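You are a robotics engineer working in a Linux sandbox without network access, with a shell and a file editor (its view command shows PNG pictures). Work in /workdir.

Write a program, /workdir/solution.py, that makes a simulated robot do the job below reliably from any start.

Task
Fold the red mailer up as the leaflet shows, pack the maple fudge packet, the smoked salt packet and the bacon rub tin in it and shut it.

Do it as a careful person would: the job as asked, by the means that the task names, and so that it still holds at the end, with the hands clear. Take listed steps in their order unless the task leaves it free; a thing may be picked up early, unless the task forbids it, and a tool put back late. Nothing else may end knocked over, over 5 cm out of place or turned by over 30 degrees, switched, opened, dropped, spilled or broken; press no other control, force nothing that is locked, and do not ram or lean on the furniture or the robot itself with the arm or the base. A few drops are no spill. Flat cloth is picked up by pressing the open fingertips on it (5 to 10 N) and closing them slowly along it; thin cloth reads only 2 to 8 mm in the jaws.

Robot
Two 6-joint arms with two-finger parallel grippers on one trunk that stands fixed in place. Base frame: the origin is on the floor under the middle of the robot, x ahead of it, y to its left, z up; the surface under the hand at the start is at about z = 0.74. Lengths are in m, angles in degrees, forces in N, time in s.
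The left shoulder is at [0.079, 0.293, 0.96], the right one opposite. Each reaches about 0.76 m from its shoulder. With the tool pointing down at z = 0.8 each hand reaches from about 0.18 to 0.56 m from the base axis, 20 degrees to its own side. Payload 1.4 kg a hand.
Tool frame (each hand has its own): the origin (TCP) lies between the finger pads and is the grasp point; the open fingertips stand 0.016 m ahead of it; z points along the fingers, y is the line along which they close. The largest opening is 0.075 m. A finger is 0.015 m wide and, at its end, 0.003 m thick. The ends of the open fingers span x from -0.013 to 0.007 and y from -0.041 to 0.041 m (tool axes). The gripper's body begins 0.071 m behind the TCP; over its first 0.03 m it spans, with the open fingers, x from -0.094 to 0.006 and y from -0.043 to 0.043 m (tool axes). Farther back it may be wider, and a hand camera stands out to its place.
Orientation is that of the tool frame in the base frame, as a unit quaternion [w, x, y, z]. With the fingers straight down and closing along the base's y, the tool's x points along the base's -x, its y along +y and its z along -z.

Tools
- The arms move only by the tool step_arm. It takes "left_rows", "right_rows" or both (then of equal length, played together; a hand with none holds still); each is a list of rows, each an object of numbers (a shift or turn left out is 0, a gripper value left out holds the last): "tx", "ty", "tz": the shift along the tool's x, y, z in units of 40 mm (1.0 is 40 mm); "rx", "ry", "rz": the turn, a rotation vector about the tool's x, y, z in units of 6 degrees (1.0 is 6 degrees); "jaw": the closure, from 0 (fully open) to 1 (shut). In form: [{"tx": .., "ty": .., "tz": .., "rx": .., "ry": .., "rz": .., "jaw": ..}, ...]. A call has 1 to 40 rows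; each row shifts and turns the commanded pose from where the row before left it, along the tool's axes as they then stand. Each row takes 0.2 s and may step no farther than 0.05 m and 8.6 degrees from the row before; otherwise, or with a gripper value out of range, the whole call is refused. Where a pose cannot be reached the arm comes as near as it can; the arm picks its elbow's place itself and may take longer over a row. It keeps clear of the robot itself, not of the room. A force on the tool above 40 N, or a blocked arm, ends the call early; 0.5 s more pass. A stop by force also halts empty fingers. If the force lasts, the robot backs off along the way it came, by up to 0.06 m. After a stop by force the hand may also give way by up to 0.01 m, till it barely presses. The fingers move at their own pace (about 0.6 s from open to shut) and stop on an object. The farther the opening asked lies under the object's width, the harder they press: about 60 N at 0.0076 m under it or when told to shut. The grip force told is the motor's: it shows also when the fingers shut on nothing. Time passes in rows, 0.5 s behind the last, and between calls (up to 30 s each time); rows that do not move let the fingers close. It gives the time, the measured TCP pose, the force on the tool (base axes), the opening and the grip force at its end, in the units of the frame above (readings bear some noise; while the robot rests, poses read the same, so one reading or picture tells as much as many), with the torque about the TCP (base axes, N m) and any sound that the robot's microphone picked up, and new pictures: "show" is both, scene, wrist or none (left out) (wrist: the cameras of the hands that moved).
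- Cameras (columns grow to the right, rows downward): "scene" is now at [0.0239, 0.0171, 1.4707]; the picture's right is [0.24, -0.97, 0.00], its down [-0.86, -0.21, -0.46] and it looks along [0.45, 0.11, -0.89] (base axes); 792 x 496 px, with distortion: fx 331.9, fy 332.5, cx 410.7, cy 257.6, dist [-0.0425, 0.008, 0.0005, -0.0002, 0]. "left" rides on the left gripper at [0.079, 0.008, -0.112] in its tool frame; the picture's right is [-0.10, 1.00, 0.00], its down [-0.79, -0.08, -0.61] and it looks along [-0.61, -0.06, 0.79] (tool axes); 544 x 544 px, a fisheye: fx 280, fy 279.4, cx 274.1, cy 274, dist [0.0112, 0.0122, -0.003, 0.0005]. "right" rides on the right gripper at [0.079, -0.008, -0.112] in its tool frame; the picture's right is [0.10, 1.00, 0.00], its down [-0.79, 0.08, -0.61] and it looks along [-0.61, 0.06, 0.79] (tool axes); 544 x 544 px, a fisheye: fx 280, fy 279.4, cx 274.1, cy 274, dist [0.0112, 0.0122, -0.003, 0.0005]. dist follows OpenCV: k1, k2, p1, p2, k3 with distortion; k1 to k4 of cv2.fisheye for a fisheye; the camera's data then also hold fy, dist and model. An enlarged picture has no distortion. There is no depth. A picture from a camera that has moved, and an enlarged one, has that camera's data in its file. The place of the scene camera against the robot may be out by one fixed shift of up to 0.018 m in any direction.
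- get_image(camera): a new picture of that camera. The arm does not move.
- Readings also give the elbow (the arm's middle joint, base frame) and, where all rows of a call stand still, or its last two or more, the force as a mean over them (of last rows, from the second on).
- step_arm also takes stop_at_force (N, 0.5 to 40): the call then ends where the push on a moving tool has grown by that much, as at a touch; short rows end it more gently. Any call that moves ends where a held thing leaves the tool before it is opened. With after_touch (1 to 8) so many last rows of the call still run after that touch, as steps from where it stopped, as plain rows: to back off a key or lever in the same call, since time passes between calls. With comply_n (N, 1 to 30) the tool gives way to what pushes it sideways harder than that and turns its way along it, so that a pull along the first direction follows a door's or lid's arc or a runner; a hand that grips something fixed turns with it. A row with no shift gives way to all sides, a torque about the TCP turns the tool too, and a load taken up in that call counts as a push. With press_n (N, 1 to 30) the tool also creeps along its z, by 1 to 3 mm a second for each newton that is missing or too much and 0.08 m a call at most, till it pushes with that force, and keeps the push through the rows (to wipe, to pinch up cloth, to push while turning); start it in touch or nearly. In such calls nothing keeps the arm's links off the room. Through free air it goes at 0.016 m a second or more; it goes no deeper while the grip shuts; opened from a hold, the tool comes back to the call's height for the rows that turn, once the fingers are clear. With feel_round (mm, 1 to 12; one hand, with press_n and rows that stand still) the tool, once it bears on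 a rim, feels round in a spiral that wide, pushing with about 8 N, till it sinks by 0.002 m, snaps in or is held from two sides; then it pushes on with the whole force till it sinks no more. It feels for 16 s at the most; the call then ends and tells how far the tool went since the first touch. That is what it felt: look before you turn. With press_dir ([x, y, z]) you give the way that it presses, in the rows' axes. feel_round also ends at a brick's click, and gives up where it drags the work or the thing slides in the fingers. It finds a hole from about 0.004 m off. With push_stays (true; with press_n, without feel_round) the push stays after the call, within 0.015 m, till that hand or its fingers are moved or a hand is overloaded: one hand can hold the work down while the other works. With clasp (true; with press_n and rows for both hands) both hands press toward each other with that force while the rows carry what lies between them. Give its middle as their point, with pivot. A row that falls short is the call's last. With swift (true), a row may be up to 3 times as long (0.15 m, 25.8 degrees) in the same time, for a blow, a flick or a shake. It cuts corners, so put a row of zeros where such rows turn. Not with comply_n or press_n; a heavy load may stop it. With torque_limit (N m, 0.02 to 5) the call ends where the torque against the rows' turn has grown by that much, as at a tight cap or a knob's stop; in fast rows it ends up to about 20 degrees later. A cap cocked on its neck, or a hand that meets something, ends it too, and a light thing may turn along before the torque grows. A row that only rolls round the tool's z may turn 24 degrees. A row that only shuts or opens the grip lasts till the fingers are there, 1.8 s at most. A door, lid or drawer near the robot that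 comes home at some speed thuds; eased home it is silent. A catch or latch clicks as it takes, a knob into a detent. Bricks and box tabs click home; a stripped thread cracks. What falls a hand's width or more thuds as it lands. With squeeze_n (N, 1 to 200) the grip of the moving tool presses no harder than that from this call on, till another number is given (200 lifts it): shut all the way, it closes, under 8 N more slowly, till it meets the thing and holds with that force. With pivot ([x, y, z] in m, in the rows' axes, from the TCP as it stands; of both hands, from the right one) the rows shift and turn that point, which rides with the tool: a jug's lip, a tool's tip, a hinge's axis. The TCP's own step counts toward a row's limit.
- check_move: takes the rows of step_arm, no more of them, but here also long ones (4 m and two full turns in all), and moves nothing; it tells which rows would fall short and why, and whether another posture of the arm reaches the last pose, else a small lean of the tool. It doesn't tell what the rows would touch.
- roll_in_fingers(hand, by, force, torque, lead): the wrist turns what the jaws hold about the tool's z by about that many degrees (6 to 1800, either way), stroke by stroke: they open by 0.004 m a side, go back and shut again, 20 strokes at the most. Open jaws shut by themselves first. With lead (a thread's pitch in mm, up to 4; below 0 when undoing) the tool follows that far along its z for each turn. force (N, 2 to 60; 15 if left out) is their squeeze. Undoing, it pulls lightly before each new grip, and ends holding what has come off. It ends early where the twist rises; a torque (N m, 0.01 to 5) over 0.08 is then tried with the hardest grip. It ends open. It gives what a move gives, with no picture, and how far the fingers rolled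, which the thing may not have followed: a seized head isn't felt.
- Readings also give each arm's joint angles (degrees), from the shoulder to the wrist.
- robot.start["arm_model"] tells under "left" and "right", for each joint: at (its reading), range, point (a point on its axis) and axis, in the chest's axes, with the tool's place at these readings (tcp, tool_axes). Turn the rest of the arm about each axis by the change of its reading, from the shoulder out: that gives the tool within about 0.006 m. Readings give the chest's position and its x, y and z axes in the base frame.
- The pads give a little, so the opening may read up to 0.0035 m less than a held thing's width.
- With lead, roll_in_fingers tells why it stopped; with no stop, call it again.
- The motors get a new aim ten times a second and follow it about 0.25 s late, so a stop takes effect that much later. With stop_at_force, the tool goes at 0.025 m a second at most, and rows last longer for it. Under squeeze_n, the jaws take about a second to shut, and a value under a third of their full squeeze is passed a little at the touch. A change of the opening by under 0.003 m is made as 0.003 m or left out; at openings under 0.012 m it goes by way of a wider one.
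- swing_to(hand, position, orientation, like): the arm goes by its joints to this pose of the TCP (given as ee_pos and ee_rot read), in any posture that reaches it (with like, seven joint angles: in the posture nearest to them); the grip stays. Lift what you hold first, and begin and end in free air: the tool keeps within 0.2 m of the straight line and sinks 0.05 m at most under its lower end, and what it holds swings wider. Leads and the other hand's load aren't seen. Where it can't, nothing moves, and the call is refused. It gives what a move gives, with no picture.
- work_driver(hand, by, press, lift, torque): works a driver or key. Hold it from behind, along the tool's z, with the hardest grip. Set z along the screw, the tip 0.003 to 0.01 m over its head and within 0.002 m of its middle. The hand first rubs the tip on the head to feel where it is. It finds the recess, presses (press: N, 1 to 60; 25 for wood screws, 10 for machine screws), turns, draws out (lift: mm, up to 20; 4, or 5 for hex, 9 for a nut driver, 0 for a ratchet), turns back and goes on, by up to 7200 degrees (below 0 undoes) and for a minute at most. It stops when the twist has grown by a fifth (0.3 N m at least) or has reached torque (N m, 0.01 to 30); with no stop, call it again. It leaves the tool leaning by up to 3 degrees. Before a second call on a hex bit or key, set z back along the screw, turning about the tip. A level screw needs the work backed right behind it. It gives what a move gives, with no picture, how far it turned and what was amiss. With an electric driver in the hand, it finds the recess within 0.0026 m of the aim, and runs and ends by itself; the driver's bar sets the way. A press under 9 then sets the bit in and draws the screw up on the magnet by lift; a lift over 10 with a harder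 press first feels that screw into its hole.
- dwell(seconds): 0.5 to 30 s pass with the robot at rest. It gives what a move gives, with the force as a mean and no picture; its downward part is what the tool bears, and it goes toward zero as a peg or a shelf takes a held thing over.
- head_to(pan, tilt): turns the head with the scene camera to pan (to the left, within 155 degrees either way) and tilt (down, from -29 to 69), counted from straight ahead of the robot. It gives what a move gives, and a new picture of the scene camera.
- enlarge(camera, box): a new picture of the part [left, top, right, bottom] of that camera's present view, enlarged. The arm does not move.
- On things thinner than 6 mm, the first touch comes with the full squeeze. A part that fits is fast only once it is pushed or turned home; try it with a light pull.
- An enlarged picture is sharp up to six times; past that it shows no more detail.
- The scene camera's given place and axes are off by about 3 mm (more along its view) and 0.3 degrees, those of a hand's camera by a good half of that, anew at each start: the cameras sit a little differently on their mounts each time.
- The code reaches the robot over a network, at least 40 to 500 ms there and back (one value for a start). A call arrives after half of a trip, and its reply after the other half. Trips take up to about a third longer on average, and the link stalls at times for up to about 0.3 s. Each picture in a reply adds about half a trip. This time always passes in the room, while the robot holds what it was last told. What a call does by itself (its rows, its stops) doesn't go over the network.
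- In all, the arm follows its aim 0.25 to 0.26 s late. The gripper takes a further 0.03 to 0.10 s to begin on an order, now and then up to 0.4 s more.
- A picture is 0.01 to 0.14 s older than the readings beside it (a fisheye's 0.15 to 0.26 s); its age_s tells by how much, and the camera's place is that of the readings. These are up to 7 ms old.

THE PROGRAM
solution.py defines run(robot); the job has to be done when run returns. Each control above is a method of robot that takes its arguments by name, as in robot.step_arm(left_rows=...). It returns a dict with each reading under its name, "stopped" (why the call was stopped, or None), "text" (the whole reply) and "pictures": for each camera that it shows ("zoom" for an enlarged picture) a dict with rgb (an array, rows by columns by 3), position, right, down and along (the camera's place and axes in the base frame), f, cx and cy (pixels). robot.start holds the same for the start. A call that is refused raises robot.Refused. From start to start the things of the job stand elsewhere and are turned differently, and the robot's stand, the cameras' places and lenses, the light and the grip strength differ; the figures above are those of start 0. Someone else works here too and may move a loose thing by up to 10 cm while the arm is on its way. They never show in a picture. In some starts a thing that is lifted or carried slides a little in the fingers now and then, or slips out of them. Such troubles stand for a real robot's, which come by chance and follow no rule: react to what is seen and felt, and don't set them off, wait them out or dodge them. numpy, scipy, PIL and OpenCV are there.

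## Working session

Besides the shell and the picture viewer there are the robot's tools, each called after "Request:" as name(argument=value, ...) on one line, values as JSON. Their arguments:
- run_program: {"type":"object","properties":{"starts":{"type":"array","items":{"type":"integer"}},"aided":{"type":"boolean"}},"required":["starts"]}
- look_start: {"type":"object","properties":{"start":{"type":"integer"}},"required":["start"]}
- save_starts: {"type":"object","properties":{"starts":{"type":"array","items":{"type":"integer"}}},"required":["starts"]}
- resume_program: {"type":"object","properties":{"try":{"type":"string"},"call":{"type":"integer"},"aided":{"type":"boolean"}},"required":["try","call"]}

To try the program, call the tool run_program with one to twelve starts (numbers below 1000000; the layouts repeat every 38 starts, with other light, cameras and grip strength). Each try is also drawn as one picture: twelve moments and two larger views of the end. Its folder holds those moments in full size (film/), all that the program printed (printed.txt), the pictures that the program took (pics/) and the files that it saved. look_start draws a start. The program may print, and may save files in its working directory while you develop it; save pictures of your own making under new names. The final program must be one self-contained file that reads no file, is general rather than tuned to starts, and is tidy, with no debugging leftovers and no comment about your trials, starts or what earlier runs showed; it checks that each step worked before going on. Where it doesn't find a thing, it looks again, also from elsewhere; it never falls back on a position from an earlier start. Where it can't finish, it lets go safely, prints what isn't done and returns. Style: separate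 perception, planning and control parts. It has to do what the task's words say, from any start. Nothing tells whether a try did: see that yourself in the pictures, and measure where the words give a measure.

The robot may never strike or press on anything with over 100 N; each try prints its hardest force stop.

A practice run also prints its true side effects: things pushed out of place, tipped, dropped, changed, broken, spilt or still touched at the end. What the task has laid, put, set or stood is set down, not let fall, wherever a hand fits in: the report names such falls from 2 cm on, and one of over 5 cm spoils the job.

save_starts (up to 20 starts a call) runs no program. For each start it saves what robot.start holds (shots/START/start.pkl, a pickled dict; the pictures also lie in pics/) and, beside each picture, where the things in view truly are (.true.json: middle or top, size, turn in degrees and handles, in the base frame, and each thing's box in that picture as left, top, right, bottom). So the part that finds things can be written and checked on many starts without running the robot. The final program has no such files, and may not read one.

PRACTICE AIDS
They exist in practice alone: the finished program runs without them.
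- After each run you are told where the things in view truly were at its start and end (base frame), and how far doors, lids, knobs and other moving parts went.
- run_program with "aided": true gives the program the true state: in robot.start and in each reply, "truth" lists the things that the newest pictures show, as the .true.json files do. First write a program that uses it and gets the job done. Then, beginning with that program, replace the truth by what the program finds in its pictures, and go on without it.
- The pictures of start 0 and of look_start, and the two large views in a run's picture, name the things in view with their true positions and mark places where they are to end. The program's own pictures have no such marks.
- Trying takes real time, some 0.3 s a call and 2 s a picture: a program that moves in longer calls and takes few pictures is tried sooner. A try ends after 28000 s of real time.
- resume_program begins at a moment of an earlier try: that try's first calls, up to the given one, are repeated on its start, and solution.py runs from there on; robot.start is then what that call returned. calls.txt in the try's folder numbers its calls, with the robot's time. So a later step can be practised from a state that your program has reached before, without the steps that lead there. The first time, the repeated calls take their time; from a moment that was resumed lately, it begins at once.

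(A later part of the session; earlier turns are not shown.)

```bash
cd /workdir/dev; cat src/30_vision.py
```

```text
# ==========================================================================================
# Perception: pictures, and the fit of the mailer's model to them
# ==========================================================================================

RED = 0.23


class Picture:
    """One picture with its lens, and the camera's place as the robot gives it."""

    def __init__(self, camera, data):
        self.camera, self.data = camera, data
        self.given = Pose(world_point(data["position"]), np.stack([data["right"], data["down"], data["along"]], 1))
        self.pose = self.given
        self.focal = vec(data["f"], data.get("fy", data["f"]))
        self.centre = vec(data["cx"], data["cy"])
        self.rgb = cv2.GaussianBlur(data["rgb"].astype(np.float32), (0, 0), 0.8)
        self.size = vec(*self.rgb.shape[1::-1])
        total = self.rgb.sum(2)
        self.redness = (self.rgb[..., 0] - self.rgb[..., 1]) / (total + 15)
        self.shade = np.log(total + 15)

    def project(self, points):
        local = (points - self.pose.p) @ self.pose.R
        radius, depth = np.hypot(local[..., 0], local[..., 1]) + 1e-9, local[..., 2]
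        k = self.data.get("dist", np.zeros(4))
        if self.data.get("model") == "fisheye":
            angle = np.arctan2(radius, depth)
            scale = angle * np.polyval([k[3], k[2], k[1], k[0], 1], angle ** 2) / radius
        else:
            depth = np.maximum(depth, 1.0)
            scale = np.polyval([k[1], k[0], 1], np.minimum(radius / depth, 2) ** 2) / depth
        return local[..., :2] * scale[..., None] * self.focal + self.centre

    def contains(self, pixels, margin=3):
        inside = ((pixels > margin) & (pixels < self.size - 1 - margin)).all(-1)
        if self.data.get("model") == "fisheye":
            inside &= np.linalg.norm(pixels - self.centre, axis=-1) < 1.07 * self.focal[0]
        return inside

    @staticmethod
    def sample(image, pixels):
        pixels = pixels.astype(np.float32)
        return cv2.remap(image, pixels[..., 0], pixels[..., 1], cv2.INTER_LINEAR, borderMode=cv2.BORDER_REPLICATE)


def inside_outline(points, outline):
    """Which of the points lie inside the polygon, going by x and y."""
    a, b = outline, np.roll(outline, -1, 0)
    x, y = points[:, None, 0], points[:, None, 1]
    crossing = a[:, 0] + (y - a[:, 1]) * (b[:, 0] - a[:, 0]) / (b[:, 1] - a[:, 1] + 1e-9)
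    return (((a[:, 1] > y) != (b[:, 1] > y)) & (x < crossing)).sum(1) % 2 == 1


def first_hits(eye, targets, places):
    """How far the eye sees toward each target till it meets a panel, and that panel's normal."""
    rays = (targets - eye) / np.linalg.norm(targets - eye, axis=1)[:, None]
    distance, normal = np.full(len(rays), np.inf), np.zeros_like(rays)
    for name, place in places.items():
        outline = PANELS[name].outline
        origin, local = place.inverse()(eye), rays @ place.R
        reach = (CARD / 2 - origin[2]) / (local[:, 2] + 1e-12)
        points = origin + local * reach[:, None]
        near = (points[:, :2] > outline[:, :2].min(0)) & (points[:, :2] < outline[:, :2].max(0))
        hit = np.flatnonzero(near.all(1) & (reach > 0) & (reach < distance))
        hit = hit[inside_outline(points[hit], outline)]
        distance[hit], normal[hit] = reach[hit], place.R[:, 2]
    return distance, normal


def hidden_by(spheres, eye, points):
    """Which of the points the eye cannot see for the spheres or for the robot's stand."""
    centres, radii = spheres
    distance = np.linalg.norm(points - eye, axis=1)
    along = (points - eye) / distance[:, None] @ (centres - eye).T
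    off = np.sum((centres - eye) ** 2, 1) - along ** 2
    around_eye = np.linalg.norm(centres - eye, axis=1) < radii + 20
    (edge, top), (x, _, z) = Arm.STAND_CORNER, (points - eye).T
    under_stand = (eye[2] > top) & ((edge + 8 - eye[0]) * z < (top - eye[2]) * x)
    return ((off < radii ** 2) & (along > 0) & (along < distance[:, None]) & ~around_eye).any(1) | under_stand


def outline_samples(outline, spacing=4.0):
    """Points along a panel's sides, the outward normals there, and which of them show the flutes' ends."""
    points, normals = [], []
    for a, b in zip(outline, np.roll(outline, -1, 0)):
        count = int(norm(b - a) / spacing) - 1
        if count > 0:
            points += list(np.linspace(a, b, count + 2)[1:-1])
            normals += [unit(cross(b - a, Z))] * count
    points, normals = np.array(points), np.array(normals)
    joined = np.any([inside_outline(points + 0.7 * normals, panel.outline) for panel in PANELS.values()], 0)
    return points, normals, ~joined & (np.abs(normals[:, 1]) > 0.7)


EDGE_SAMPLES = {name: outline_samples(panel.outline) for name, panel in PANELS.items()}


class Edges:
    """The points on the panels' edges that a picture should show.

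    Each is either on the border of the red, or on a stripe of cut flutes that lies before red,
    or on a mere step in the shade between two red faces.
    """

    def __init__(self, picture, places, spheres, names=PANELS):
        eye = picture.pose.p
        points = np.vstack([places[name](EDGE_SAMPLES[name][0]) for name in names])
        outward = np.vstack([EDGE_SAMPLES[name][1] @ places[name].R.T for name in names])
        fluted = np.concatenate([EDGE_SAMPLES[name][2] for name in names])
        counts = [len(EDGE_SAMPLES[name][0]) for name in names]
        normal = np.repeat([places[name].R[:, 2] for name in names], counts, 0)
        panel = np.repeat(list(names), counts)

        distance = np.linalg.norm(points - eye, axis=1)
        rays = (points - eye) / distance[:, None]
        away = cross(rays, cross(outward, normal))
        facing = np.linalg.norm(away, axis=1)
        away *= (np.sign(np.sum(away * outward, 1)) / (facing + 1e-9))[:, None]
        rim = normal * np.sign(np.sum(normal * away, 1))[:, None] * CARD / 2
        edge_on, backed = np.abs(np.sum(normal * rays, 1)) < 0.07, np.ones(len(points), bool)
        backed[edge_on] = np.isfinite(first_hits(eye, (points - rim - 2.5 * away)[edge_on], places)[0])
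        away[~backed], rim[~backed] = -away[~backed], -rim[~backed]
        backed[edge_on] = np.isfinite(first_hits(eye, (points - rim - 2.5 * away)[edge_on], places)[0])
        behind, behind_normal = first_hits(eye, points + rim + 2.5 * away, places)
        on_red = np.isfinite(behind)
        fluted &= np.sum(outward * rays, 1) < -0.35
        same_face = (np.abs(np.sum(behind_normal * normal, 1)) > 0.8) & (behind < distance + 14)
        seen = (first_hits(eye, points, places)[0] > distance - 5) | edge_on
        seen &= (behind > distance - 12) & ~same_face & (facing > 0.3) & backed
        points = points + rim * (~on_red * np.where(fluted, -1, 1))[:, None]
        seen &= picture.contains(picture.project(points), 6) & ~hidden_by(spheres, eye, points)

        self.points, self.panel = points[seen], panel[seen]
        self.border, self.stripe = ~on_red[seen], (on_red & fluted)[seen]
        self.distinct = self.border | self.stripe
        self.pixels = picture.project(self.points)
        slopes = np.stack([picture.project(self.points + 0.05 * axis) - self.pixels for axis in (X, Y, Z)], 2) / 0.05
        along = np.einsum("nij,nj->ni", slopes, cross(outward, normal)[seen])
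        across = along[:, ::-1] * [1, -1] / (np.linalg.norm(along, axis=1)[:, None] + 1e-12)
        self.across = across * np.sign(np.einsum("ni,nij,nj->n", across, slopes, away[seen]))[:, None]
        self.gradient = np.einsum("ni,nij->nj", self.across, slopes)
        self.scale = np.linalg.norm(self.gradient, axis=1)
        crowded = np.zeros(len(self.points), bool)
        for name in set(panel[edge_on]):
            crowded |= np.abs(places[name].inverse()(self.points)[:, 2] - CARD / 2) < 4
        self.noise = np.hypot(0.5, np.select([crowded, self.border, self.stripe], [1.8, 0.4, 0.6], 1.2) * self.scale)

    def responses(self, picture, offsets):
        """How well an edge of the expected kind shows at these offsets across each point's edge."""
        pixels = self.pixels[:, None] + offsets[:, None] * self.across[:, None]

        def on_both_sides(image, gap):
            step = (gap * self.across)[:, None]
            return picture.sample(image, pixels - step), picture.sample(image, pixels + step)

        gap = np.where(self.stripe, 2 + CARD / 2 * self.scale, 3)[:, None]
        inner, outer = on_both_sides(picture.redness, gap)
        border = np.subtract(*on_both_sides(picture.redness, 1)) * (outer <= RED) / 0.15
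        stripe = (np.minimum(inner, outer) - picture.sample(picture.redness, pixels)) * (outer > RED) / 0.18
        step = np.abs(np.subtract(*on_both_sides(picture.shade, 1))) * (outer > RED) / 0.15
        response = np.select([self.border[:, None], self.stripe[:, None]], [border, stripe], step)
        return response * (inner > RED) * picture.contains(pixels)

    def find(self, picture, reach):
        """For each point the offset of the best edge within its reach, and whether there is one."""
        offsets = np.arange(-int(reach.max()) - 1, int(reach.max()) + 1.1, 0.5)
        response = self.responses(picture, offsets)
        peak = np.zeros_like(response, bool)
        peak[:, 1:-1] = (response[:, 1:-1] >= response[:, :-2]) & (response[:, 1:-1] > response[:, 2:])
        nearness = np.exp(-0.5 * (offsets / reach[:, None]) ** 2) * (np.abs(offsets) <= reach[:, None])
        score = np.sqrt(np.clip(response, 0, 2)) * nearness * (peak & (response > 0.35))
        rows, best = np.arange(len(score)), np.clip(score.argmax(1), 1, len(offsets) - 2)
        before, at, after = (response[rows, best + i] for i in (-1, 0, 1))
        fraction = np.clip(0.5 * (before - after) / np.minimum(before - 2 * at + after, -1e-6), -1, 1)
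        return offsets[best] + 0.5 * fraction, score.max(1) > 0

    def support(self, picture, leeway=3.5):
        """The evidence for these edges: those found within some millimetres count for, the others against."""
        if not len(self.points):
            return 0.0
        reach = 1 + leeway * self.scale
        offsets, found = self.find(picture, reach)
        return float(np.sum((found * (1.7 - 0.7 * (offsets / reach) ** 2) - 0.7) * np.where(self.distinct, 1, 0.3)))


class Tracker:
    """One estimate of the mailer's place and creases and of the errors of cameras and arms.

    The state holds, in millimetres and radians: the mailer's x, y and yaw; its crease angles;
    the scene camera's error; for each arm the offsets of its joints, of its stand and of its
    camera; and the play in the joints of the arm that took the newest picture. While the back
    wall is only slightly bent, the mailer may be tipped: it then rests on its lid.
    """

    PLACE, SCENE, PLAY = slice(0, 3), slice(19, 25), slice(61, 67)
    CREASE = {name: 3 + i for i, name in enumerate(CREASES)}
    JOINTS = {"left": slice(25, 31), "right": slice(43, 49)}
    STAND = {"left": slice(31, 37), "right": slice(49, 55)}
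    MOUNT = {"left": slice(37, 43), "right": slice(55, 61)}
    PLAY_SPREAD = np.radians(0.12)
    STAND_PIVOT = vec(400, 0, 0)
    ENOUGH = 0.55

    def __init__(self, arms):
        self.arms = arms
        arm = np.r_[[np.radians(1.8)] * 6, [1.5] * 3, [0.004] * 3, [1.2] * 3, [0.003] * 3]
        spread = np.r_[100, 100, 1, [0.01] * len(CREASES), [9] * 3, [0.006] * 3, arm, arm, [self.PLAY_SPREAD] * 6]
        self.state, self.cover, self.tipped = np.zeros(len(spread)), np.diag(spread ** 2), False

    @property
    def place(self):
        x, y, yaw = self.state[self.PLACE]
        return Pose.flat(x, y, np.degrees(yaw))

    @property
    def angles(self):
        return {name: float(np.degrees(self.state[i])) for name, i in self.CREASE.items()}

    def spread(self, crease):
        return float(np.degrees(np.sqrt(self.cover[self.CREASE[crease], self.CREASE[crease]])))

    def panel_places(self, angles=None, place=None):
        motions, place = fold(angles or self.angles), place or self.place
        if self.tipped:
            place = place @ motions["back wall"].inverse()
        return {name: place @ motion for name, motion in motions.items()}

    def steady(self, creases):
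        """The panels that stay in their places when these creases bend."""
        if self.tipped and "back wall" in creases:
            return [name for name in PANELS if hangs_on(name, ["back wall"])]
        return [name for name in PANELS if not hangs_on(name, creases)]

    def snapshot(self):
        return self.state.copy(), self.cover.copy(), self.tipped

    def restore(self, snapshot):
        self.state, self.cover, self.tipped = snapshot[0].copy(), snapshot[1].copy(), snapshot[2]

    def spheres(self):
        centres, radii = zip(*(arm.spheres() for arm in self.arms.values()))
        return np.vstack(centres), np.concatenate(radii)

    def _forget(self, index, value, spread):
        self.cover[index, :] = self.cover[:, index] = 0
        self.state[index], self.cover[index, index] = value, spread ** 2

    def expect_place(self, place, shift, swing):
        for i, (value, spread) in enumerate(zip((*place.p[:2], np.radians(place.yaw)),
                                                (shift, shift, np.radians(swing)))):
            self._forget(i, value, spread)

    def expect_angle(self, crease, angle, spread):
        self._forget(self.CREASE[crease], np.radians(angle), np.radians(spread))

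    def loosen(self, shift=2.0, swing=1.0, bend=1.0):
        """Allow for small motions since the last picture."""
        self.cover[:19, :19] += np.diag(np.r_[shift, shift, np.radians(swing), [np.radians(bend)] * 16] ** 2)

    def place_camera(self, picture):
        """Set the picture's camera, and the arms, to where the estimate has them."""
        for hand, arm in self.arms.items():
            arm.joint_offsets = self.state[self.JOINTS[hand]].copy()
            arm.stand = Pose(self.STAND_PIVOT).nudged(self.state[self.STAND[hand]]) @ Pose(-self.STAND_PIVOT)
        if picture.camera == "scene":
            picture.pose = picture.given.nudged(self.state[self.SCENE])
        else:
            arm = self.arms[picture.camera]
            mount = arm.reading.inverse() @ picture.given @ Pose().nudged(self.state[self.MOUNT[arm.name]])
            picture.pose = arm.forward(arm.q + self.state[self.PLAY])[0] @ mount

    def _jacobian(self, picture, edges, places):
        """How each edge point's offset in the picture changes with the state."""
        g, points = edges.gradient, edges.points
        H = np.zeros((len(points), len(self.state)))

        def about(pivot):
            return cross(points - pivot, g)

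        H[:, :2], H[:, 2] = g[:, :2], about(self.place.p)[:, 2]
        carried = {name: edges.panel == name for name in PANELS}
        for name in CREASES[::-1]:
            panel, place = PANELS[name], places[name]
            moved = carried[name] - float(self.tipped and name == "back wall")
            H[:, self.CREASE[name]] = about(place(panel.hinge)) @ (place.R @ panel.axis) * moved
            carried[panel.parent] = carried[panel.parent] | carried[name]
        if picture.camera == "scene":
            H[:, self.SCENE] = -np.c_[g, about(picture.pose.p)]
            return H
        hand, arm = picture.camera, self.arms[picture.camera]
        _, pivots, axes = arm.chain.links(arm.q + arm.joint_offsets)
        H[:, self.JOINTS[hand]] = H[:, self.PLAY] = -np.stack([about(p) @ a for p, a in zip(pivots, axes)], 1)
        H[:, self.STAND[hand]] = -np.c_[g, about(self.STAND_PIVOT)]
        H[:, self.MOUNT[hand]] = -np.c_[g @ picture.pose.R, about(picture.pose.p) @ picture.pose.R]
        return H

    def scan(self, picture, crease, span, spread):
        """Try a crease's angles over a span; take the one that the picture supports, if any does."""
        angles, spheres = self.angles, self.spheres()
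        self.place_camera(picture)
        tries = steps(*span, 4)
        support = [Edges(picture, self.panel_places({**angles, crease: angle}), spheres).support(picture)
                   for angle in tries]
        doubt = 2.5 * np.log1p(((tries - angles[crease]) / spread) ** 2)
        self.expect_angle(crease, tries[np.argmax(support - doubt)], 4)

    def fit(self, picture, names=PANELS):
        """Fit the estimate to some panels in a picture, unless that shows too few of their edges."""
        for index in range(self.PLAY.start, self.PLAY.stop):
            self._forget(index, 0.0, self.PLAY_SPREAD)
        prior, information = self.state.copy(), np.linalg.inv(self.cover)
        spheres, share = self.spheres(), 0.0
        for trust in (2.5, 1.6, 1.0, 0.5, 0.25, 0.1, 0.0):
            self.place_camera(picture)
            places = self.panel_places()
            edges = Edges(picture, places, spheres, names)
            if edges.distinct.sum() < 30:
                share = 0.0
                break
            H, noise = self._jacobian(picture, edges, places), edges.noise
            reach = np.clip(trust * np.sqrt(np.sum(H @ self.cover * H, 1)) + 2.5 * noise, 2, 50)
            offsets, found = edges.find(picture, reach)
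            step = np.zeros(len(prior))
            for width in (1.0, 0.7, 0.5, 0.35, 0.3):
                misfit = (offsets - H @ step) / np.maximum(width * reach, noise)
                weight = found / (1 + misfit ** 2) ** 2 / (3 * noise) ** 2
                posterior = information + (H.T * weight) @ H
                step = np.linalg.solve(posterior, H.T @ (weight * offsets) + information @ (prior - self.state))
            self.state = self.state + step
            share = float(np.mean((found & (np.abs(offsets - H @ step) < 2 * noise))[edges.distinct]))
        if share > self.ENOUGH:
            self.cover = np.linalg.inv(posterior)
        else:
            self.state = prior
        self.state[self.PLAY] = 0
        self.place_camera(picture)
        self.share = share  #dev
        return share > self.ENOUGH

    def measure(self, picture, creases):
        """Fit the mailer's place, and the angles of these creases however far they are off."""
        before, fits = self.snapshot(), []
        may_rock = "back wall" in creases and self.angles["back wall"] < 60 and self.angles["front wall"] > 60
        for tipped in (False, True) if may_rock else (self.tipped,):
            self.restore(before)
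            self.tipped = tipped
            if self.fit(picture, self.steady(creases)):
                for crease in creases:
                    self.scan(picture, crease, (-20 * (crease != "back wall"), 132), 8)
                if creases:
                    self.fit(picture)
                fits.append((Edges(picture, self.panel_places(), self.spheres()).support(picture), self.snapshot()))
        self.restore(max(fits, key=lambda fit: fit[0])[1] if fits else before)
        self.place_camera(picture)
        self.fits = [round(fit[0]) for fit in fits]  #dev
        return bool(fits)
```

```bash
cd /workdir/dev; cat src/35_sight.py; cat k11.py base.py
```

```text
class Grid:
    """Square cells on a level plane; the rows run along x and the columns along y."""

    def __init__(self, origin, shape, cell, height=0.0):
        self.origin, self.shape, self.cell, self.height = np.asarray(origin, float), shape, cell, height
        rows, columns = np.indices(shape)
        self.points = np.dstack([origin[0] + cell * rows, origin[1] + cell * columns, np.full(shape, height)])

    def cells(self, points):
        """The rows and columns of the cells nearest to these points."""
        index = np.round((points[..., :2] - self.origin) / self.cell).astype(int)
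        return tuple(np.moveaxis(np.clip(index, 0, np.array(self.shape) - 1), -1, 0))

    def mask(self, polygons):
        mask = np.zeros(self.shape, np.uint8)
        for polygon in polygons:
            corners = (polygon[:, :2] - self.origin) / self.cell
            cv2.fillPoly(mask, [np.round(corners[:, ::-1] * 16).astype(np.int32)], 1, shift=4)
        return mask

    def shadow(self, eye, points):
        """Where the eye sees these points on the plane."""
        return eye + (points - eye) * ((eye[2] - self.height) / (eye[2] - points[:, 2:]))

    def view(self, picture, image):
        return picture.sample(image, picture.project(self.points))

    def seen(self, picture, spheres):
        """Which cells the picture shows, clear of the arms."""
        hidden = hidden_by(spheres, picture.pose.p, self.points[::2, ::2].reshape(-1, 3))
        hidden = hidden.reshape(self.shape[0] // 2, -1).repeat(2, 0).repeat(2, 1)
        return picture.contains(picture.project(self.points)) & ~hidden

    def distances(self, mask):
        """How far each cell lies from the mask."""
        return cv2.distanceTransform((mask == 0).astype(np.uint8), cv2.DIST_L2, 5).clip(0, 1000) * self.cell


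BENCH = Grid((-100, -800), (290, 400), 4.0)


def disc(radius):
    return cv2.getStructuringElement(cv2.MORPH_ELLIPSE, (2 * radius + 1, 2 * radius + 1))


def convex(points):
    """The corners of the convex hull of these points, going by x and y."""
    return points[cv2.convexHull(points[:, :2].astype(np.float32), returnPoints=False)[:, 0]]


def mailer_mask(grid, eye, places):
    """The cells that the mailer's panels at these places hide from the eye."""
    outlines = [place(PANELS[name].outline) for name, place in places.items()]
    return cv2.morphologyEx(grid.mask([grid.shadow(eye, outline) for outline in outlines]), cv2.MORPH_CLOSE, disc(1))


def item_mask(grid, eye, item, place):
    """The cells that an item hides from the eye."""
    corners = place(np.vstack([item.outline, item.outline + Item.HEIGHT * Z]))
    return grid.mask([convex(grid.shadow(eye, corners))])


def match_mailer(picture, tracker, around, swings, radius):
    """Where the mailer's outline, turned by one of the swings, best fits the red in a picture."""
    evidence = np.where(BENCH.view(picture, picture.redness) > RED, 1, -1) * BENCH.seen(picture, tracker.spheres())
    best = (-1.0, around)
    for swing in swings:
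        place = Pose.flat(*around.p[:2], around.yaw + swing)
        inside = mailer_mask(BENCH, picture.pose.p, tracker.panel_places(place=place))
        fringe = cv2.dilate(inside, disc(5))
        left, top, width, height = cv2.boundingRect(fringe)
        template = (2.0 * inside - fringe)[top:top + height, left:left + width]
        scores = cv2.matchTemplate(evidence.astype(np.float32), template.astype(np.float32), cv2.TM_CCORR) / fringe.sum()
        rows, columns = np.indices(scores.shape)
        scores[np.hypot(rows - top, columns - left) * BENCH.cell > radius] = -1
        _, score, _, (column, row) = cv2.minMaxLoc(scores)
        if score > best[0]:
            best = (score, place.shifted(BENCH.cell * vec(row - top, column - left, 0)))
    return best[1]


def tints(colours):
    """The red and the blue of colours against their green, as logarithms."""
    logs = np.log(colours + 10)
    return logs[..., [0, 2]] - logs[..., [1]]


def contrast(image):
    return np.sqrt((np.array(np.gradient(image, axis=(0, 1))) ** 2).sum((0, 3)))


def table_tint(colours):
    """The tint that this light and camera give to the grey of the table."""
    tint = tints(colours[colours.sum(-1) > 120])
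    tint = tint[np.linalg.norm(tint, axis=-1) < 0.35]
    return np.median(tint, 0) if len(tint) else np.zeros(2)


def item_evidence(colours, grey, item):
    """From 0 to 1, how far each colour leans from grey toward the item's."""
    tint = tints(colours) - grey
    along = tint @ unit(item.tint)
    match = np.clip((along / (np.linalg.norm(tint, axis=-1) + 1e-6) - 0.8) / 0.1, 0, 1)
    return (match * np.clip((along - 0.05) / (0.3 * norm(item.tint)), 0, 1)).astype(np.float32)


def item_sightings(picture, spheres, item, region):
    """The points of a region that look most like the item, each with the table's tint."""
    colours, seen = BENCH.view(picture, picture.rgb), BENCH.seen(picture, spheres)
    grey, eye = table_tint(colours[seen & region]), picture.pose.p
    evidence = item_evidence(colours, grey, item) * seen
    ring = disc(17).astype(np.float32)
    ring[3:-3, 3:-3] -= disc(14)
    score = cv2.blur(evidence, (9, 9)) - 2 * cv2.filter2D(evidence, -1, ring / ring.sum())
    score = cv2.blur(score, (3, 3)) * region
    for _ in range(2):
        _, best, _, (column, row) = cv2.minMaxLoc(score)
        if best > 0.1:
            point = BENCH.points[row, column]
            yield point + (eye - point) * vec(1, 1, 0) * Item.HEIGHT / 2 / eye[2], grey
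        cv2.circle(score, (column, row), 15, 0, -1)


def fit_item(picture, spheres, item, near, grey=None, radius=24):
    """The item's place within a radius of a point, from its tint and the rim of its top, and how well that fits."""
    half = 52 + radius
    grid = Grid(near[:2] - half, (2 * half, 2 * half), 1.0, near[2] + Item.HEIGHT)
    colours, seen = grid.view(picture, picture.rgb), grid.seen(picture, spheres)
    if seen.mean() < 0.2:
        return Pose(near), 0.0
    evidence = (2 * item_evidence(colours, table_tint(colours[seen]) if grey is None else grey, item) - 0.6) * seen
    edges = np.tanh(contrast(cv2.GaussianBlur(np.log(colours + 20), (0, 0), 1.0)) / 0.15) * seen

    def best_of(yaws):
        fits = []
        for yaw in yaws:
            place, core = Pose(near, turn(Z, yaw)), np.s_[radius:-radius, radius:-radius]
            body, top = item_mask(grid, picture.pose.p, item, place), grid.mask([place(item.outline)])
            rim = cv2.morphologyEx(top, cv2.MORPH_GRADIENT, disc(1))
            layers = (evidence, (2.0 * body - cv2.dilate(body, disc(4))) / body.sum()), (edges, rim / rim.sum())
            scores = sum(cv2.matchTemplate(image.astype(np.float32), template[core].astype(np.float32), cv2.TM_CCORR)
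                         for image, template in layers)
            _, score, _, (column, row) = cv2.minMaxLoc(scores)
            fits.append((score, place.shifted(vec(row - radius, column - radius, 0))))
        return max(fits, key=lambda fit: fit[0])

    score, place = best_of([0] if item.round else range(0, 180, 8))
    if not item.round:
        score, place = best_of(place.yaw + np.arange(-6, 6.1, 1.5))
    return place, score


class Table:
    """Where the table top is, and what stands on it besides the things of the job."""

    ROBOT_EDGE = 195.0

    def __init__(self, picture, spheres, covered):
        """`covered` marks the cells that the mailer hides."""
        colours = BENCH.view(picture, picture.rgb)
        seen = BENCH.seen(picture, spheres) & (BENCH.points[..., 0] > self.ROBOT_EDGE)
        logs, covered = np.log(colours + 20), cv2.dilate(covered, disc(3))
        shore = (cv2.dilate(covered, disc(7)) > covered) & seen
        grey = np.linalg.norm(tints(colours) - table_tint(colours[shore]), axis=2) < 0.16
        even = cv2.morphologyEx((seen & grey & (contrast(logs) < 0.09)).astype(np.uint8), cv2.MORPH_OPEN, disc(2))
        count, patches = cv2.connectedComponents(even, connectivity=4)
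        brightness, bare = logs.mean(2), np.zeros(BENCH.shape, np.uint8)
        usual = np.median(brightness[shore & (even > 0)])
        for patch in (patches == label for label in range(1, count)):
            if (patch & shore).sum() > 30 and abs(np.median(brightness[patch & shore]) - usual) < 0.3:
                bare[patch] = 1
        self.top = BENCH.mask([convex(BENCH.points[bare > 0])])
        clear = cv2.morphologyEx(bare | covered, cv2.MORPH_CLOSE, disc(3))
        things = cv2.morphologyEx(self.top & ~clear & seen, cv2.MORPH_OPEN, disc(10))
        self.things = cv2.dilate(things, disc(5)) & self.top & ~clear
        self._from_things, self._from_edge = BENCH.distances(self.things), BENCH.distances(1 - self.top)

    def room(self, points):
        """How far these points lie from the things that stand on the table."""
        return self._from_things[BENCH.cells(points)]

    def support(self, points):
        """How far these points lie inside the table's edge."""
        return self._from_edge[BENCH.cells(points)]


class Sight:
    """Takes the pictures and keeps the estimates of the mailer, the items and the table."""

    def __init__(self, robot, arms):
        self.robot, self.tracker = robot, Tracker(arms)
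        self.overview, self.table, self.items = None, None, {}

    def picture(self, camera):
        picture = Picture(camera, self.robot.get_image(camera=camera)["pictures"][camera])
        self.tracker.place_camera(picture)
        if camera == "scene":
            self.overview = picture
        return picture

    def close_up(self, points, margin=10):
        """An enlarged picture of the scene around these points."""
        self.tracker.place_camera(self.overview)
        pixels, size = self.overview.project(points), self.overview.size
        low, high = pixels.min(0) - margin, pixels.max(0) + margin
        half = size / 2 * np.clip(((high - low) / size).max(), 1 / 6, 1)
        middle = np.clip((low + high) / 2, half, size - half)
        box = [int(v) for v in (*(middle - half), *(middle + half))]
        picture = Picture("scene", self.robot.enlarge(camera="scene", box=box)["pictures"]["zoom"])
        self.tracker.place_camera(picture)
        return picture

    def mailer_picture(self):
        places = self.tracker.panel_places()
        return self.close_up(np.vstack([place(PANELS[name].outline) for name, place in places.items()]), 16)

    def find_mailer(self, creases=(), anywhere=False):
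        """Search for the mailer, around its last place or on the whole table. Some creases may have moved."""
        picture, tracker = self.picture("scene"), self.tracker
        before = tracker.snapshot()
        place, span, radius = (Pose.flat(400, 0, 0), 180, 450) if anywhere else (tracker.place, 48, 140)
        for swings in (np.arange(-span, span + 1, 6), np.arange(-6, 7, 2), np.arange(-2, 3)):
            place = match_mailer(picture, tracker, place, swings, radius)
        tracker.expect_place(place, 10, 3)
        if tracker.fit(picture, tracker.steady(creases)) and tracker.measure(self.mailer_picture(), creases):
            return True
        tracker.restore(before)
        tracker.place_camera(picture)
        return False

    def look(self, hand):
        """Refine the estimate with a hand's camera; search anew if the mailer is not where it was."""
        self.tracker.loosen()
        picture = self.picture(hand)
        if not self.tracker.fit(picture) and self.find_mailer():
            self.tracker.fit(picture)

    def measure(self, *creases):
        """Find the mailer's place anew, and the angles of these creases however far they are off."""
        self.tracker.loosen(4, 2)
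        if not (self.tracker.measure(self.mailer_picture(), creases) or self.find_mailer(creases)
                or self.find_mailer(creases, anywhere=True)):
            raise Setback("the mailer is not to be seen")

    def map_table(self):
        tracker, picture = self.tracker, self.overview
        tracker.place_camera(picture)
        self.table = Table(picture, tracker.spheres(), mailer_mask(BENCH, picture.pose.p, tracker.panel_places()))

    def find_item(self, item, picture):
        """Search the table for an item, as far as a picture shows it."""
        spheres, region = self.tracker.spheres(), cv2.dilate(self.table.top, disc(3)) & ~self.table.things
        for near, grey in item_sightings(picture, spheres, item, region > 0):
            closer = self.close_up(near + 70 * np.array([X, -X, Y, -Y]), 0) if picture.camera == "scene" else picture
            place, score = fit_item(closer, spheres, item, near, grey)
            if score > 0.95:
                self.items[item] = place
                return True
        self.items.pop(item, None)
        return False

    def check_item(self, item, picture, radius=24):
        """Refine an item's place with a picture, if that shows it where it was."""
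        place, score = fit_item(picture, self.tracker.spheres(), item, self.items[item].p, None, radius)
        if score > 0.65:
            self.items[item] = place
        return score > 0.65


exec(open('/workdir/dev/base.py').read())
HG={s:FrontGrip(s,s*50,32,s) for s in(-1,1)}
def lid_pinch(side,A,lean,x,y,width=None,back=0,fw=0):
    z=-unit(vec(side*sin(lean),cos(lean),0));yv=-side*Z
    flat=Pose(vec(side*x,y,CARD/2)-back*z,np.stack([cross(yv,z),yv,z],1))
    return Way(fold(A)['lid']@flat,width=width)
base={'front wall':88,'left front ear':95,'right front ear':95,'left back ear':95,'right back ear':95}
for side in(RIGHT,LEFT):
  def cases(lean,x,y):
    o=HG[-side].pinch(88,10);o.width=2
    for bw,l,w,b in((77,7,50,70),(77,7,50,0),(77,7,2,0),(97,-20,2,0),(90,-12,40,60)):
        A={**base,'back wall':bw,'lid':l};yield A,lid_pinch(side,A,lean,x,y,w,b),o
  S2(SIDE_NAME[side],[(50,60,70,80),(60,70),(140,150,160)],cases,SIDE_NAME[side],xcs=(370,410),touch=('lid','lid wing'),top=6)
import pickle,glob
for _f in ('00_head','10_model','20_control'): exec(open(f'/workdir/dev/src/{_f}.py').read())
exec(open('/workdir/dev/geom.py').read())
np.set_printoptions(precision=1,suppress=True,linewidth=200)
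START=pickle.load(open('/workdir/shots/17/start.pkl','rb'));ARMS={h:Arm(h,START) for h in HANDS}
def pointing(lx,ly,cam):
    z=unit([np.tan(np.radians(lx)),np.tan(np.radians(ly)),-1]);x=vec(cos(cam),sin(cam),0);x=unit(x-Z*(x@z)/z[2]);return np.stack([x,cross(z,x),z],1)
def ev(title,xc,angles,yc=0,yaw=-90,pic=None,**hands):
    box=Pose.flat(xc,yc,yaw);qs={};ws={};s=title+': '
    for h,(p,R,w) in hands.items():
        qs[h],m=ARMS[h].solve(box@Pose(p,R));ws[h]=w;s+=f'{h[0]} {np.degrees(qs[h]).round().astype(int)}'+(f' MISS {m:.0f} ' if m>1 else ' ')
    o=clear(ARMS,qs,ws,box,angles);print(s,' '.join(f'{k}={v:.0f}' for k,v in o.items() if v<(100 if k=='hands' else 12)))
    if pic is not None: pic.append(draw(ARMS,qs,ws,box,angles,title))
def save(pic,cols=2):
    while len(pic)%cols: pic.append(pic[0]*0)
    cv2.imwrite('/workdir/view/a.png',np.vstack([np.hstack(pic[i:i+cols]) for i in range(0,len(pic),cols)]))
for _f in sorted(glob.glob('/workdir/dev/src/3*.py')): exec(open(_f).read())
import json
def truth_of(n):
    o={}
    for f in glob.glob(f'/workdir/shots/{n}/pics/*.true.json'):
        j=json.load(open(f))
        for t in (j if isinstance(j,list) else j['things']): o[t['name']]=t
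    return o
def overlay(tr,pic):
    e=Edges(pic,tr.panel_places(),tr.spheres());o=pic.data['rgb'][...,::-1].copy()
    if len(e.points):
        off,f=e.find(pic,np.full(len(e.points),3.))
        for p,g,r in zip(e.pixels,f,~e.border): cv2.circle(o,tuple(p.round().astype(int).tolist()),1,((255,255,0) if r else (0,255,0)) if g else (255,0,0),-1)
    return o

exec(open('/workdir/dev/src/40_paths.py').read());exec(open('/workdir/dev/src/45_room.py').read())
def E2(title,angles,xcs=(335,400),pic=None,yc=0,dyaw=0,tilt=None,lim=14,**ways):
    """ways: left=Way,right=Way in the box frame"""
    s=title+':'
    for xc in xcs:
        box=Pose.flat(xc,yc,-90+dyaw);qs={};ws={};s+=f'  [{xc}]'
        for h,w in ways.items():
            w=w.seen_from(box);qs[h]=ARMS[h].solve(w.pose)[0];ws[h]=w.width or 0;w.width=ws[h];s+=f' {h[0]}{ARMS[h].ease([w],-99):.0f}'
        b=box if tilt is None else box@tilt
        o=clear(ARMS,qs,ws,b,angles,tipfree=12);s+=' '+' '.join(f'{k}={v:.0f}' for k,v in o.items() if v<(40 if k in('hands','arms') else lim) and 'lim' not in k)
    print(s)
    if pic is not None: pic.append(draw(ARMS,qs,ws,b,angles,title))
import itertools
def S2(title,options,cases,hand,xcs=(335,410),dyaw=0,touch=(),top=5,yc=0):
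    """cases(*option) -> list of (angles, Way, other Way or None); maximise the least margin"""
    res=[];oth='left' if hand=='right' else 'right'
    for opt in itertools.product(*options):
        worst=(99,'');cut=res[top-1][0] if len(res)>=top else -99
        for xc in xcs:
            box=Pose.flat(xc,yc,-90+dyaw)
            for i,(A,w,o) in enumerate(cases(*opt)):
                w=w.seen_from(box);w.width=w.width or 0;worst=min(worst,(ARMS[hand].ease([w],-99),f'{i}ease'))
                if worst[0]<cut: break
                qs={hand:ARMS[hand].solve(w.pose)[0]};ws={hand:w.width}
                if o: qs[oth]=ARMS[oth].solve(box@o.pose)[0];ws[oth]=o.width or 0
                for k,v in clear(ARMS,qs,ws,box,A,tipfree=16).items():
                    if k=='hands': v=(v-8)*.8
                    elif k=='arms': v=v*.8+5
                    elif k[0]!=hand[0] or 'lim' in k: continue
                    elif k[2:] in touch: v=v*4+20
                    worst=min(worst,(v,f'{i}{k}'))
                if worst[0]<cut: break
            if worst[0]<cut: break
        res.append((worst[0],opt,worst[1]));res.sort(key=lambda t:-t[0])
    print(title,' | '.join(f'{s} {v:.0f} {k}' for v,s,k in res[:top]),flush=True)
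```

```bash
cd /workdir/runs; for r in 052_start17 052_start4; do echo == $r; awk '/=== ears_r/{f=1} f' $r/log.txt | grep -v '~~~\|journey' | cut -c1-170; done
```

```text
== 052_start17
=== ears_r call 165
[166 351s]   measured lbe~-20 | 
[166 351s] turn the left back ear in
[170 359s]   measured fw~87 | 
[186 386s]   measured lbe~60 | bw=82 lbe=58 at[381.  -1. -94.   0.]
[186 386s] turn the left back ear in
[194 407s]   measured lbe~95 | bw=77 lbe=94
[195 407s]   measured lfe~-6 | 
[195 407s] turn the left front ear in
[203 426s]   measured lfe~96 | lfe=96
=== ears_l call 204
[204 430s] fold the left side
[206 431s]   measured bw~76 | 
[217 452s]   wedged: bw=88 low=5 lwt=3 at[382.  -9. -97.   0.]
[219 457s]   outer up: low=88 liw=4 lerr[6. 1. 5.]
[221 461s]   half rolled: low=84 lwt=91 liw=14 lerr[-2. -6. -3.]
   STOPPED 226 fold_side>roll_inner_wall>nudge>move>move stopped in row 2 (left hand): the held thing left the tool; the comman [0.6, 0.2, 0.4] [-1.2, -1.2, 1.8]
[229 469s]   rolled: lfe=89 lbe=89 low=89 lwt=86 liw=80 lerr[11.  1.  4.]
[232 473s]   pinched 8.8: lwt=71 liw=109
[236 477s]   down 26 0:  lerr[  1. -12.  -7.]
[241 484s]   pinched 8.8:  lerr[4. 6. 3.]
While trying to fold the left side: the left hand fell short
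   STOPPED 246 fold_side>back_off>stand_by>travel>travel stopped in row 11 (left hand): the force on the tool passed its limit  [2.2, -0.9, 1.4] [-0.6, 2.9, 2.7]
   STOPPED 247 fold_side>back_off>stand_by>travel>travel>move stopped in row 15 (right hand): the arm was blocked; the commanded pos [1.0, -0.8, 0.1] [-1.4, -1.5, 2.5]
FAILURE could not fold the left side
[250 502s]   end real 1527 cpu 26: fw=84 bw=86 l=4 lwt=74 liw=105 rfe=92 at[383.  15. -94.   0.] rerr[ 2. -0.  7.]
== 052_start4
=== ears_r call 214
[215 517s]   measured lbe~-16 | 
[215 517s] turn the left back ear in
[219 526s]   measured fw~86 | 
[235 556s]   measured lbe~56 | lbe=55
[235 556s] turn the left back ear in
[243 578s]   measured lbe~92 | lbe=91
[244 578s]   measured lfe~-4 | 
[244 578s] turn the left front ear in
[252 598s]   measured lfe~93 | lfe=93
=== ears_l call 253
[253 602s] fold the left side
[255 604s]   measured bw~76 | 
[266 626s]   wedged: bw=88 low=5
[268 632s]   outer up: low=88 lwt=5 liw=4 lerr[6. 0. 4.]
[270 636s]   half rolled: lwt=92 liw=14 lerr[-4. -9. -8.]
[276 642s]   rolled: lfe=89 lwt=97 liw=64 lerr[12. -1.  5.]
[279 646s]   pinched 8.6: lwt=73 liw=107
[283 651s]   down 26 0: 
[288 658s]   pinched 8.6: lwt=78 liw=102 lerr[3. 7. 2.]
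[292 663s]   down 26 0: 
   TEXT 295 heard: click, click
[297 671s]   pinched 8.6:  lerr[  1. -12.  -1.]
[299 673s]   down 10 2:  lerr[  2. -13.   3.]
=== side_l call 307
[307 692s] fold the right side
[308 692s]   measured fw~89 | liw=99
[318 706s]   measured bw~88 | 
[324 716s]   wedged: row=4
[326 722s]   outer up: row=61 rwt=9 riw=8 at[406.  10. -90.   3.] rerr[29.  8. -8.]
[328 726s]   half rolled: lwt=80 row=86 rwt=93 riw=14 rlw=7 at[405.  16. -90.   2.] rerr[ 3. -4. -4.]
[334 732s]   rolled: rfe=89 rbe=89 row=89 rwt=98 riw=63 rerr[-17.   3.   9.]
[338 737s]   pinched 8.6: rwt=71 riw=109 rerr[-7.  2.  5.]
[343 742s]   down 26 0: 
[349 750s]   pinched 8.6: rwt=77 riw=103 rerr[-8.  7.  3.]
While trying to fold the right side: the right hand fell short
   TEXT 354 heard: click, click
FAILURE could not fold the right side
[357 762s]   end real 2337 cpu 70: l=-0 lwt=84 liw=95 rwt=80 riw=100 at[385.  -4. -99.   0.] rerr[ 11. -24.  -0.]
```

```bash
cd /workdir/runs; ls 052_start4 | grep -v '^p[0-9]' ; ls 052_start4/pics | tail -30; for r in 052_start9 052_start34 052_start20 052_start3; do echo == $r; awk '/=== ears_r/{f=1} f' $r/log.txt | grep -v '~~~\|journey' | cut -c1-170 | tail -22; done
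```

```text
c_back.pkl
c_ears_l.pkl
c_ears_r.pkl
c_front.pkl
c_side_l.pkl
c_survey.pkl
calls.txt
film
film.png
log.txt
pics
printed.txt
solution.py
352_left.json
352_left.png
356_zoom.json
356_zoom.png
358_right.json
358_right.png
362_zoom.json
362_zoom.png
364_zoom.json
364_zoom.png
366_zoom.json
366_zoom.png
373_zoom.json
373_zoom.png
376_zoom.json
376_zoom.png
377_zoom.json
377_zoom.png
381_zoom.json
381_zoom.png
382_zoom.json
382_zoom.png
387_zoom.json
387_zoom.png
388_zoom.json
388_zoom.png
395_zoom.json
395_zoom.png
396_zoom.json
396_zoom.png
== 052_start9
[189 435s] turn the left back ear in
[193 444s]   measured fw~87 | fw=86
[209 475s]   measured lbe~61 | fw=89 bw=84 lbe=60 at[391.   0. -90.   0.]
[209 475s] turn the left back ear in
[217 498s]   measured lbe~90 | bw=80 lbe=90
[218 498s]   measured lfe~-5 | 
[218 498s] turn the left front ear in
[226 518s]   measured lfe~96 | lfe=95
=== ears_l call 227
[227 522s] fold the left side
[229 524s]   measured bw~78 | 
[240 547s]   wedged: bw=90 low=4 at[386.  -9. -89.   0.] rerr[  8. -10.  -5.]
[242 553s]   outer up: low=63 lwt=6 liw=6 llw=3 lerr[-27.   9.  -2.] rerr[ 9. -8. -5.]
[244 557s]   half rolled: lbe=97 low=88 lwt=69 liw=32 llw=7 at[390. -14. -92.   0.] lerr[ 2. -6. -2.] rerr[11. -8. -5.]
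[250 563s]   rolled: bw=79 lfe=91 lbe=89 lwt=56 liw=105 lerr[18.  2.  9.] rerr[10. -8. -5.]
[253 568s]   pinched 8.5: liw=121 at[387. -10. -90.   3.] lerr[ 5. -4.  2.] rerr[ 8. -9. -5.]
[257 573s]   down 26 0: lwt=61
[262 580s]   pinched 8.5: bw=82 lerr[5. 4. 1.] rerr[ 8. -9. -5.]
While trying to fold the left side: the left hand fell short
   STOPPED 266 fold_side>back_off>withdraw>move>move stopped in row 3 (left hand): the force on the tool passed its limit a [-2.0, 0.9, 5.5] [0.0, -0.2, 0.0]
FAILURE could not fold the left side
[270 594s]   end real 1621 cpu 28: lwt=58 liw=109 at[388.   2. -90.   0.]
== 052_start34
=== ears_r call 199
[200 409s]   measured lbe~-20 | 
[200 409s] turn the left back ear in
[204 417s]   measured fw~87 | 
[220 445s]   measured lbe~57 | lbe=56 at[383.   7. -90.   0.]
[220 445s] turn the left back ear in
[228 466s]   measured lbe~92 | lbe=92
[229 466s]   measured lfe~-6 | 
[229 466s] turn the left front ear in
[237 485s]   measured lfe~93 | lfe=94
=== ears_l call 238
[238 488s] fold the left side
[240 490s]   measured bw~77 | at[379.   7. -88.   0.]
[251 510s]   wedged: bw=89 low=5 at[382.   1. -86.   0.]
[253 516s]   outer up: low=84 lwt=4 liw=3 llw=5
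[255 519s]   half rolled: bw=79 low=89 lwt=71 liw=38 lerr[-1. -7. -9.]
[261 524s]   rolled: lfe=90 lbe=89 lwt=64 liw=100 lerr[15.  3.  4.]
[264 528s]   pinched 8.5: liw=116
While trying to fold the left side: the left hand fell short
FAILURE could not fold the left side
[271 539s]   end real 1653 cpu 30: bw=82 rfe=76 at[367.  24. -77.   0.] lerr[-12. -23.  -0.]
== 052_start20
== 052_start3
```

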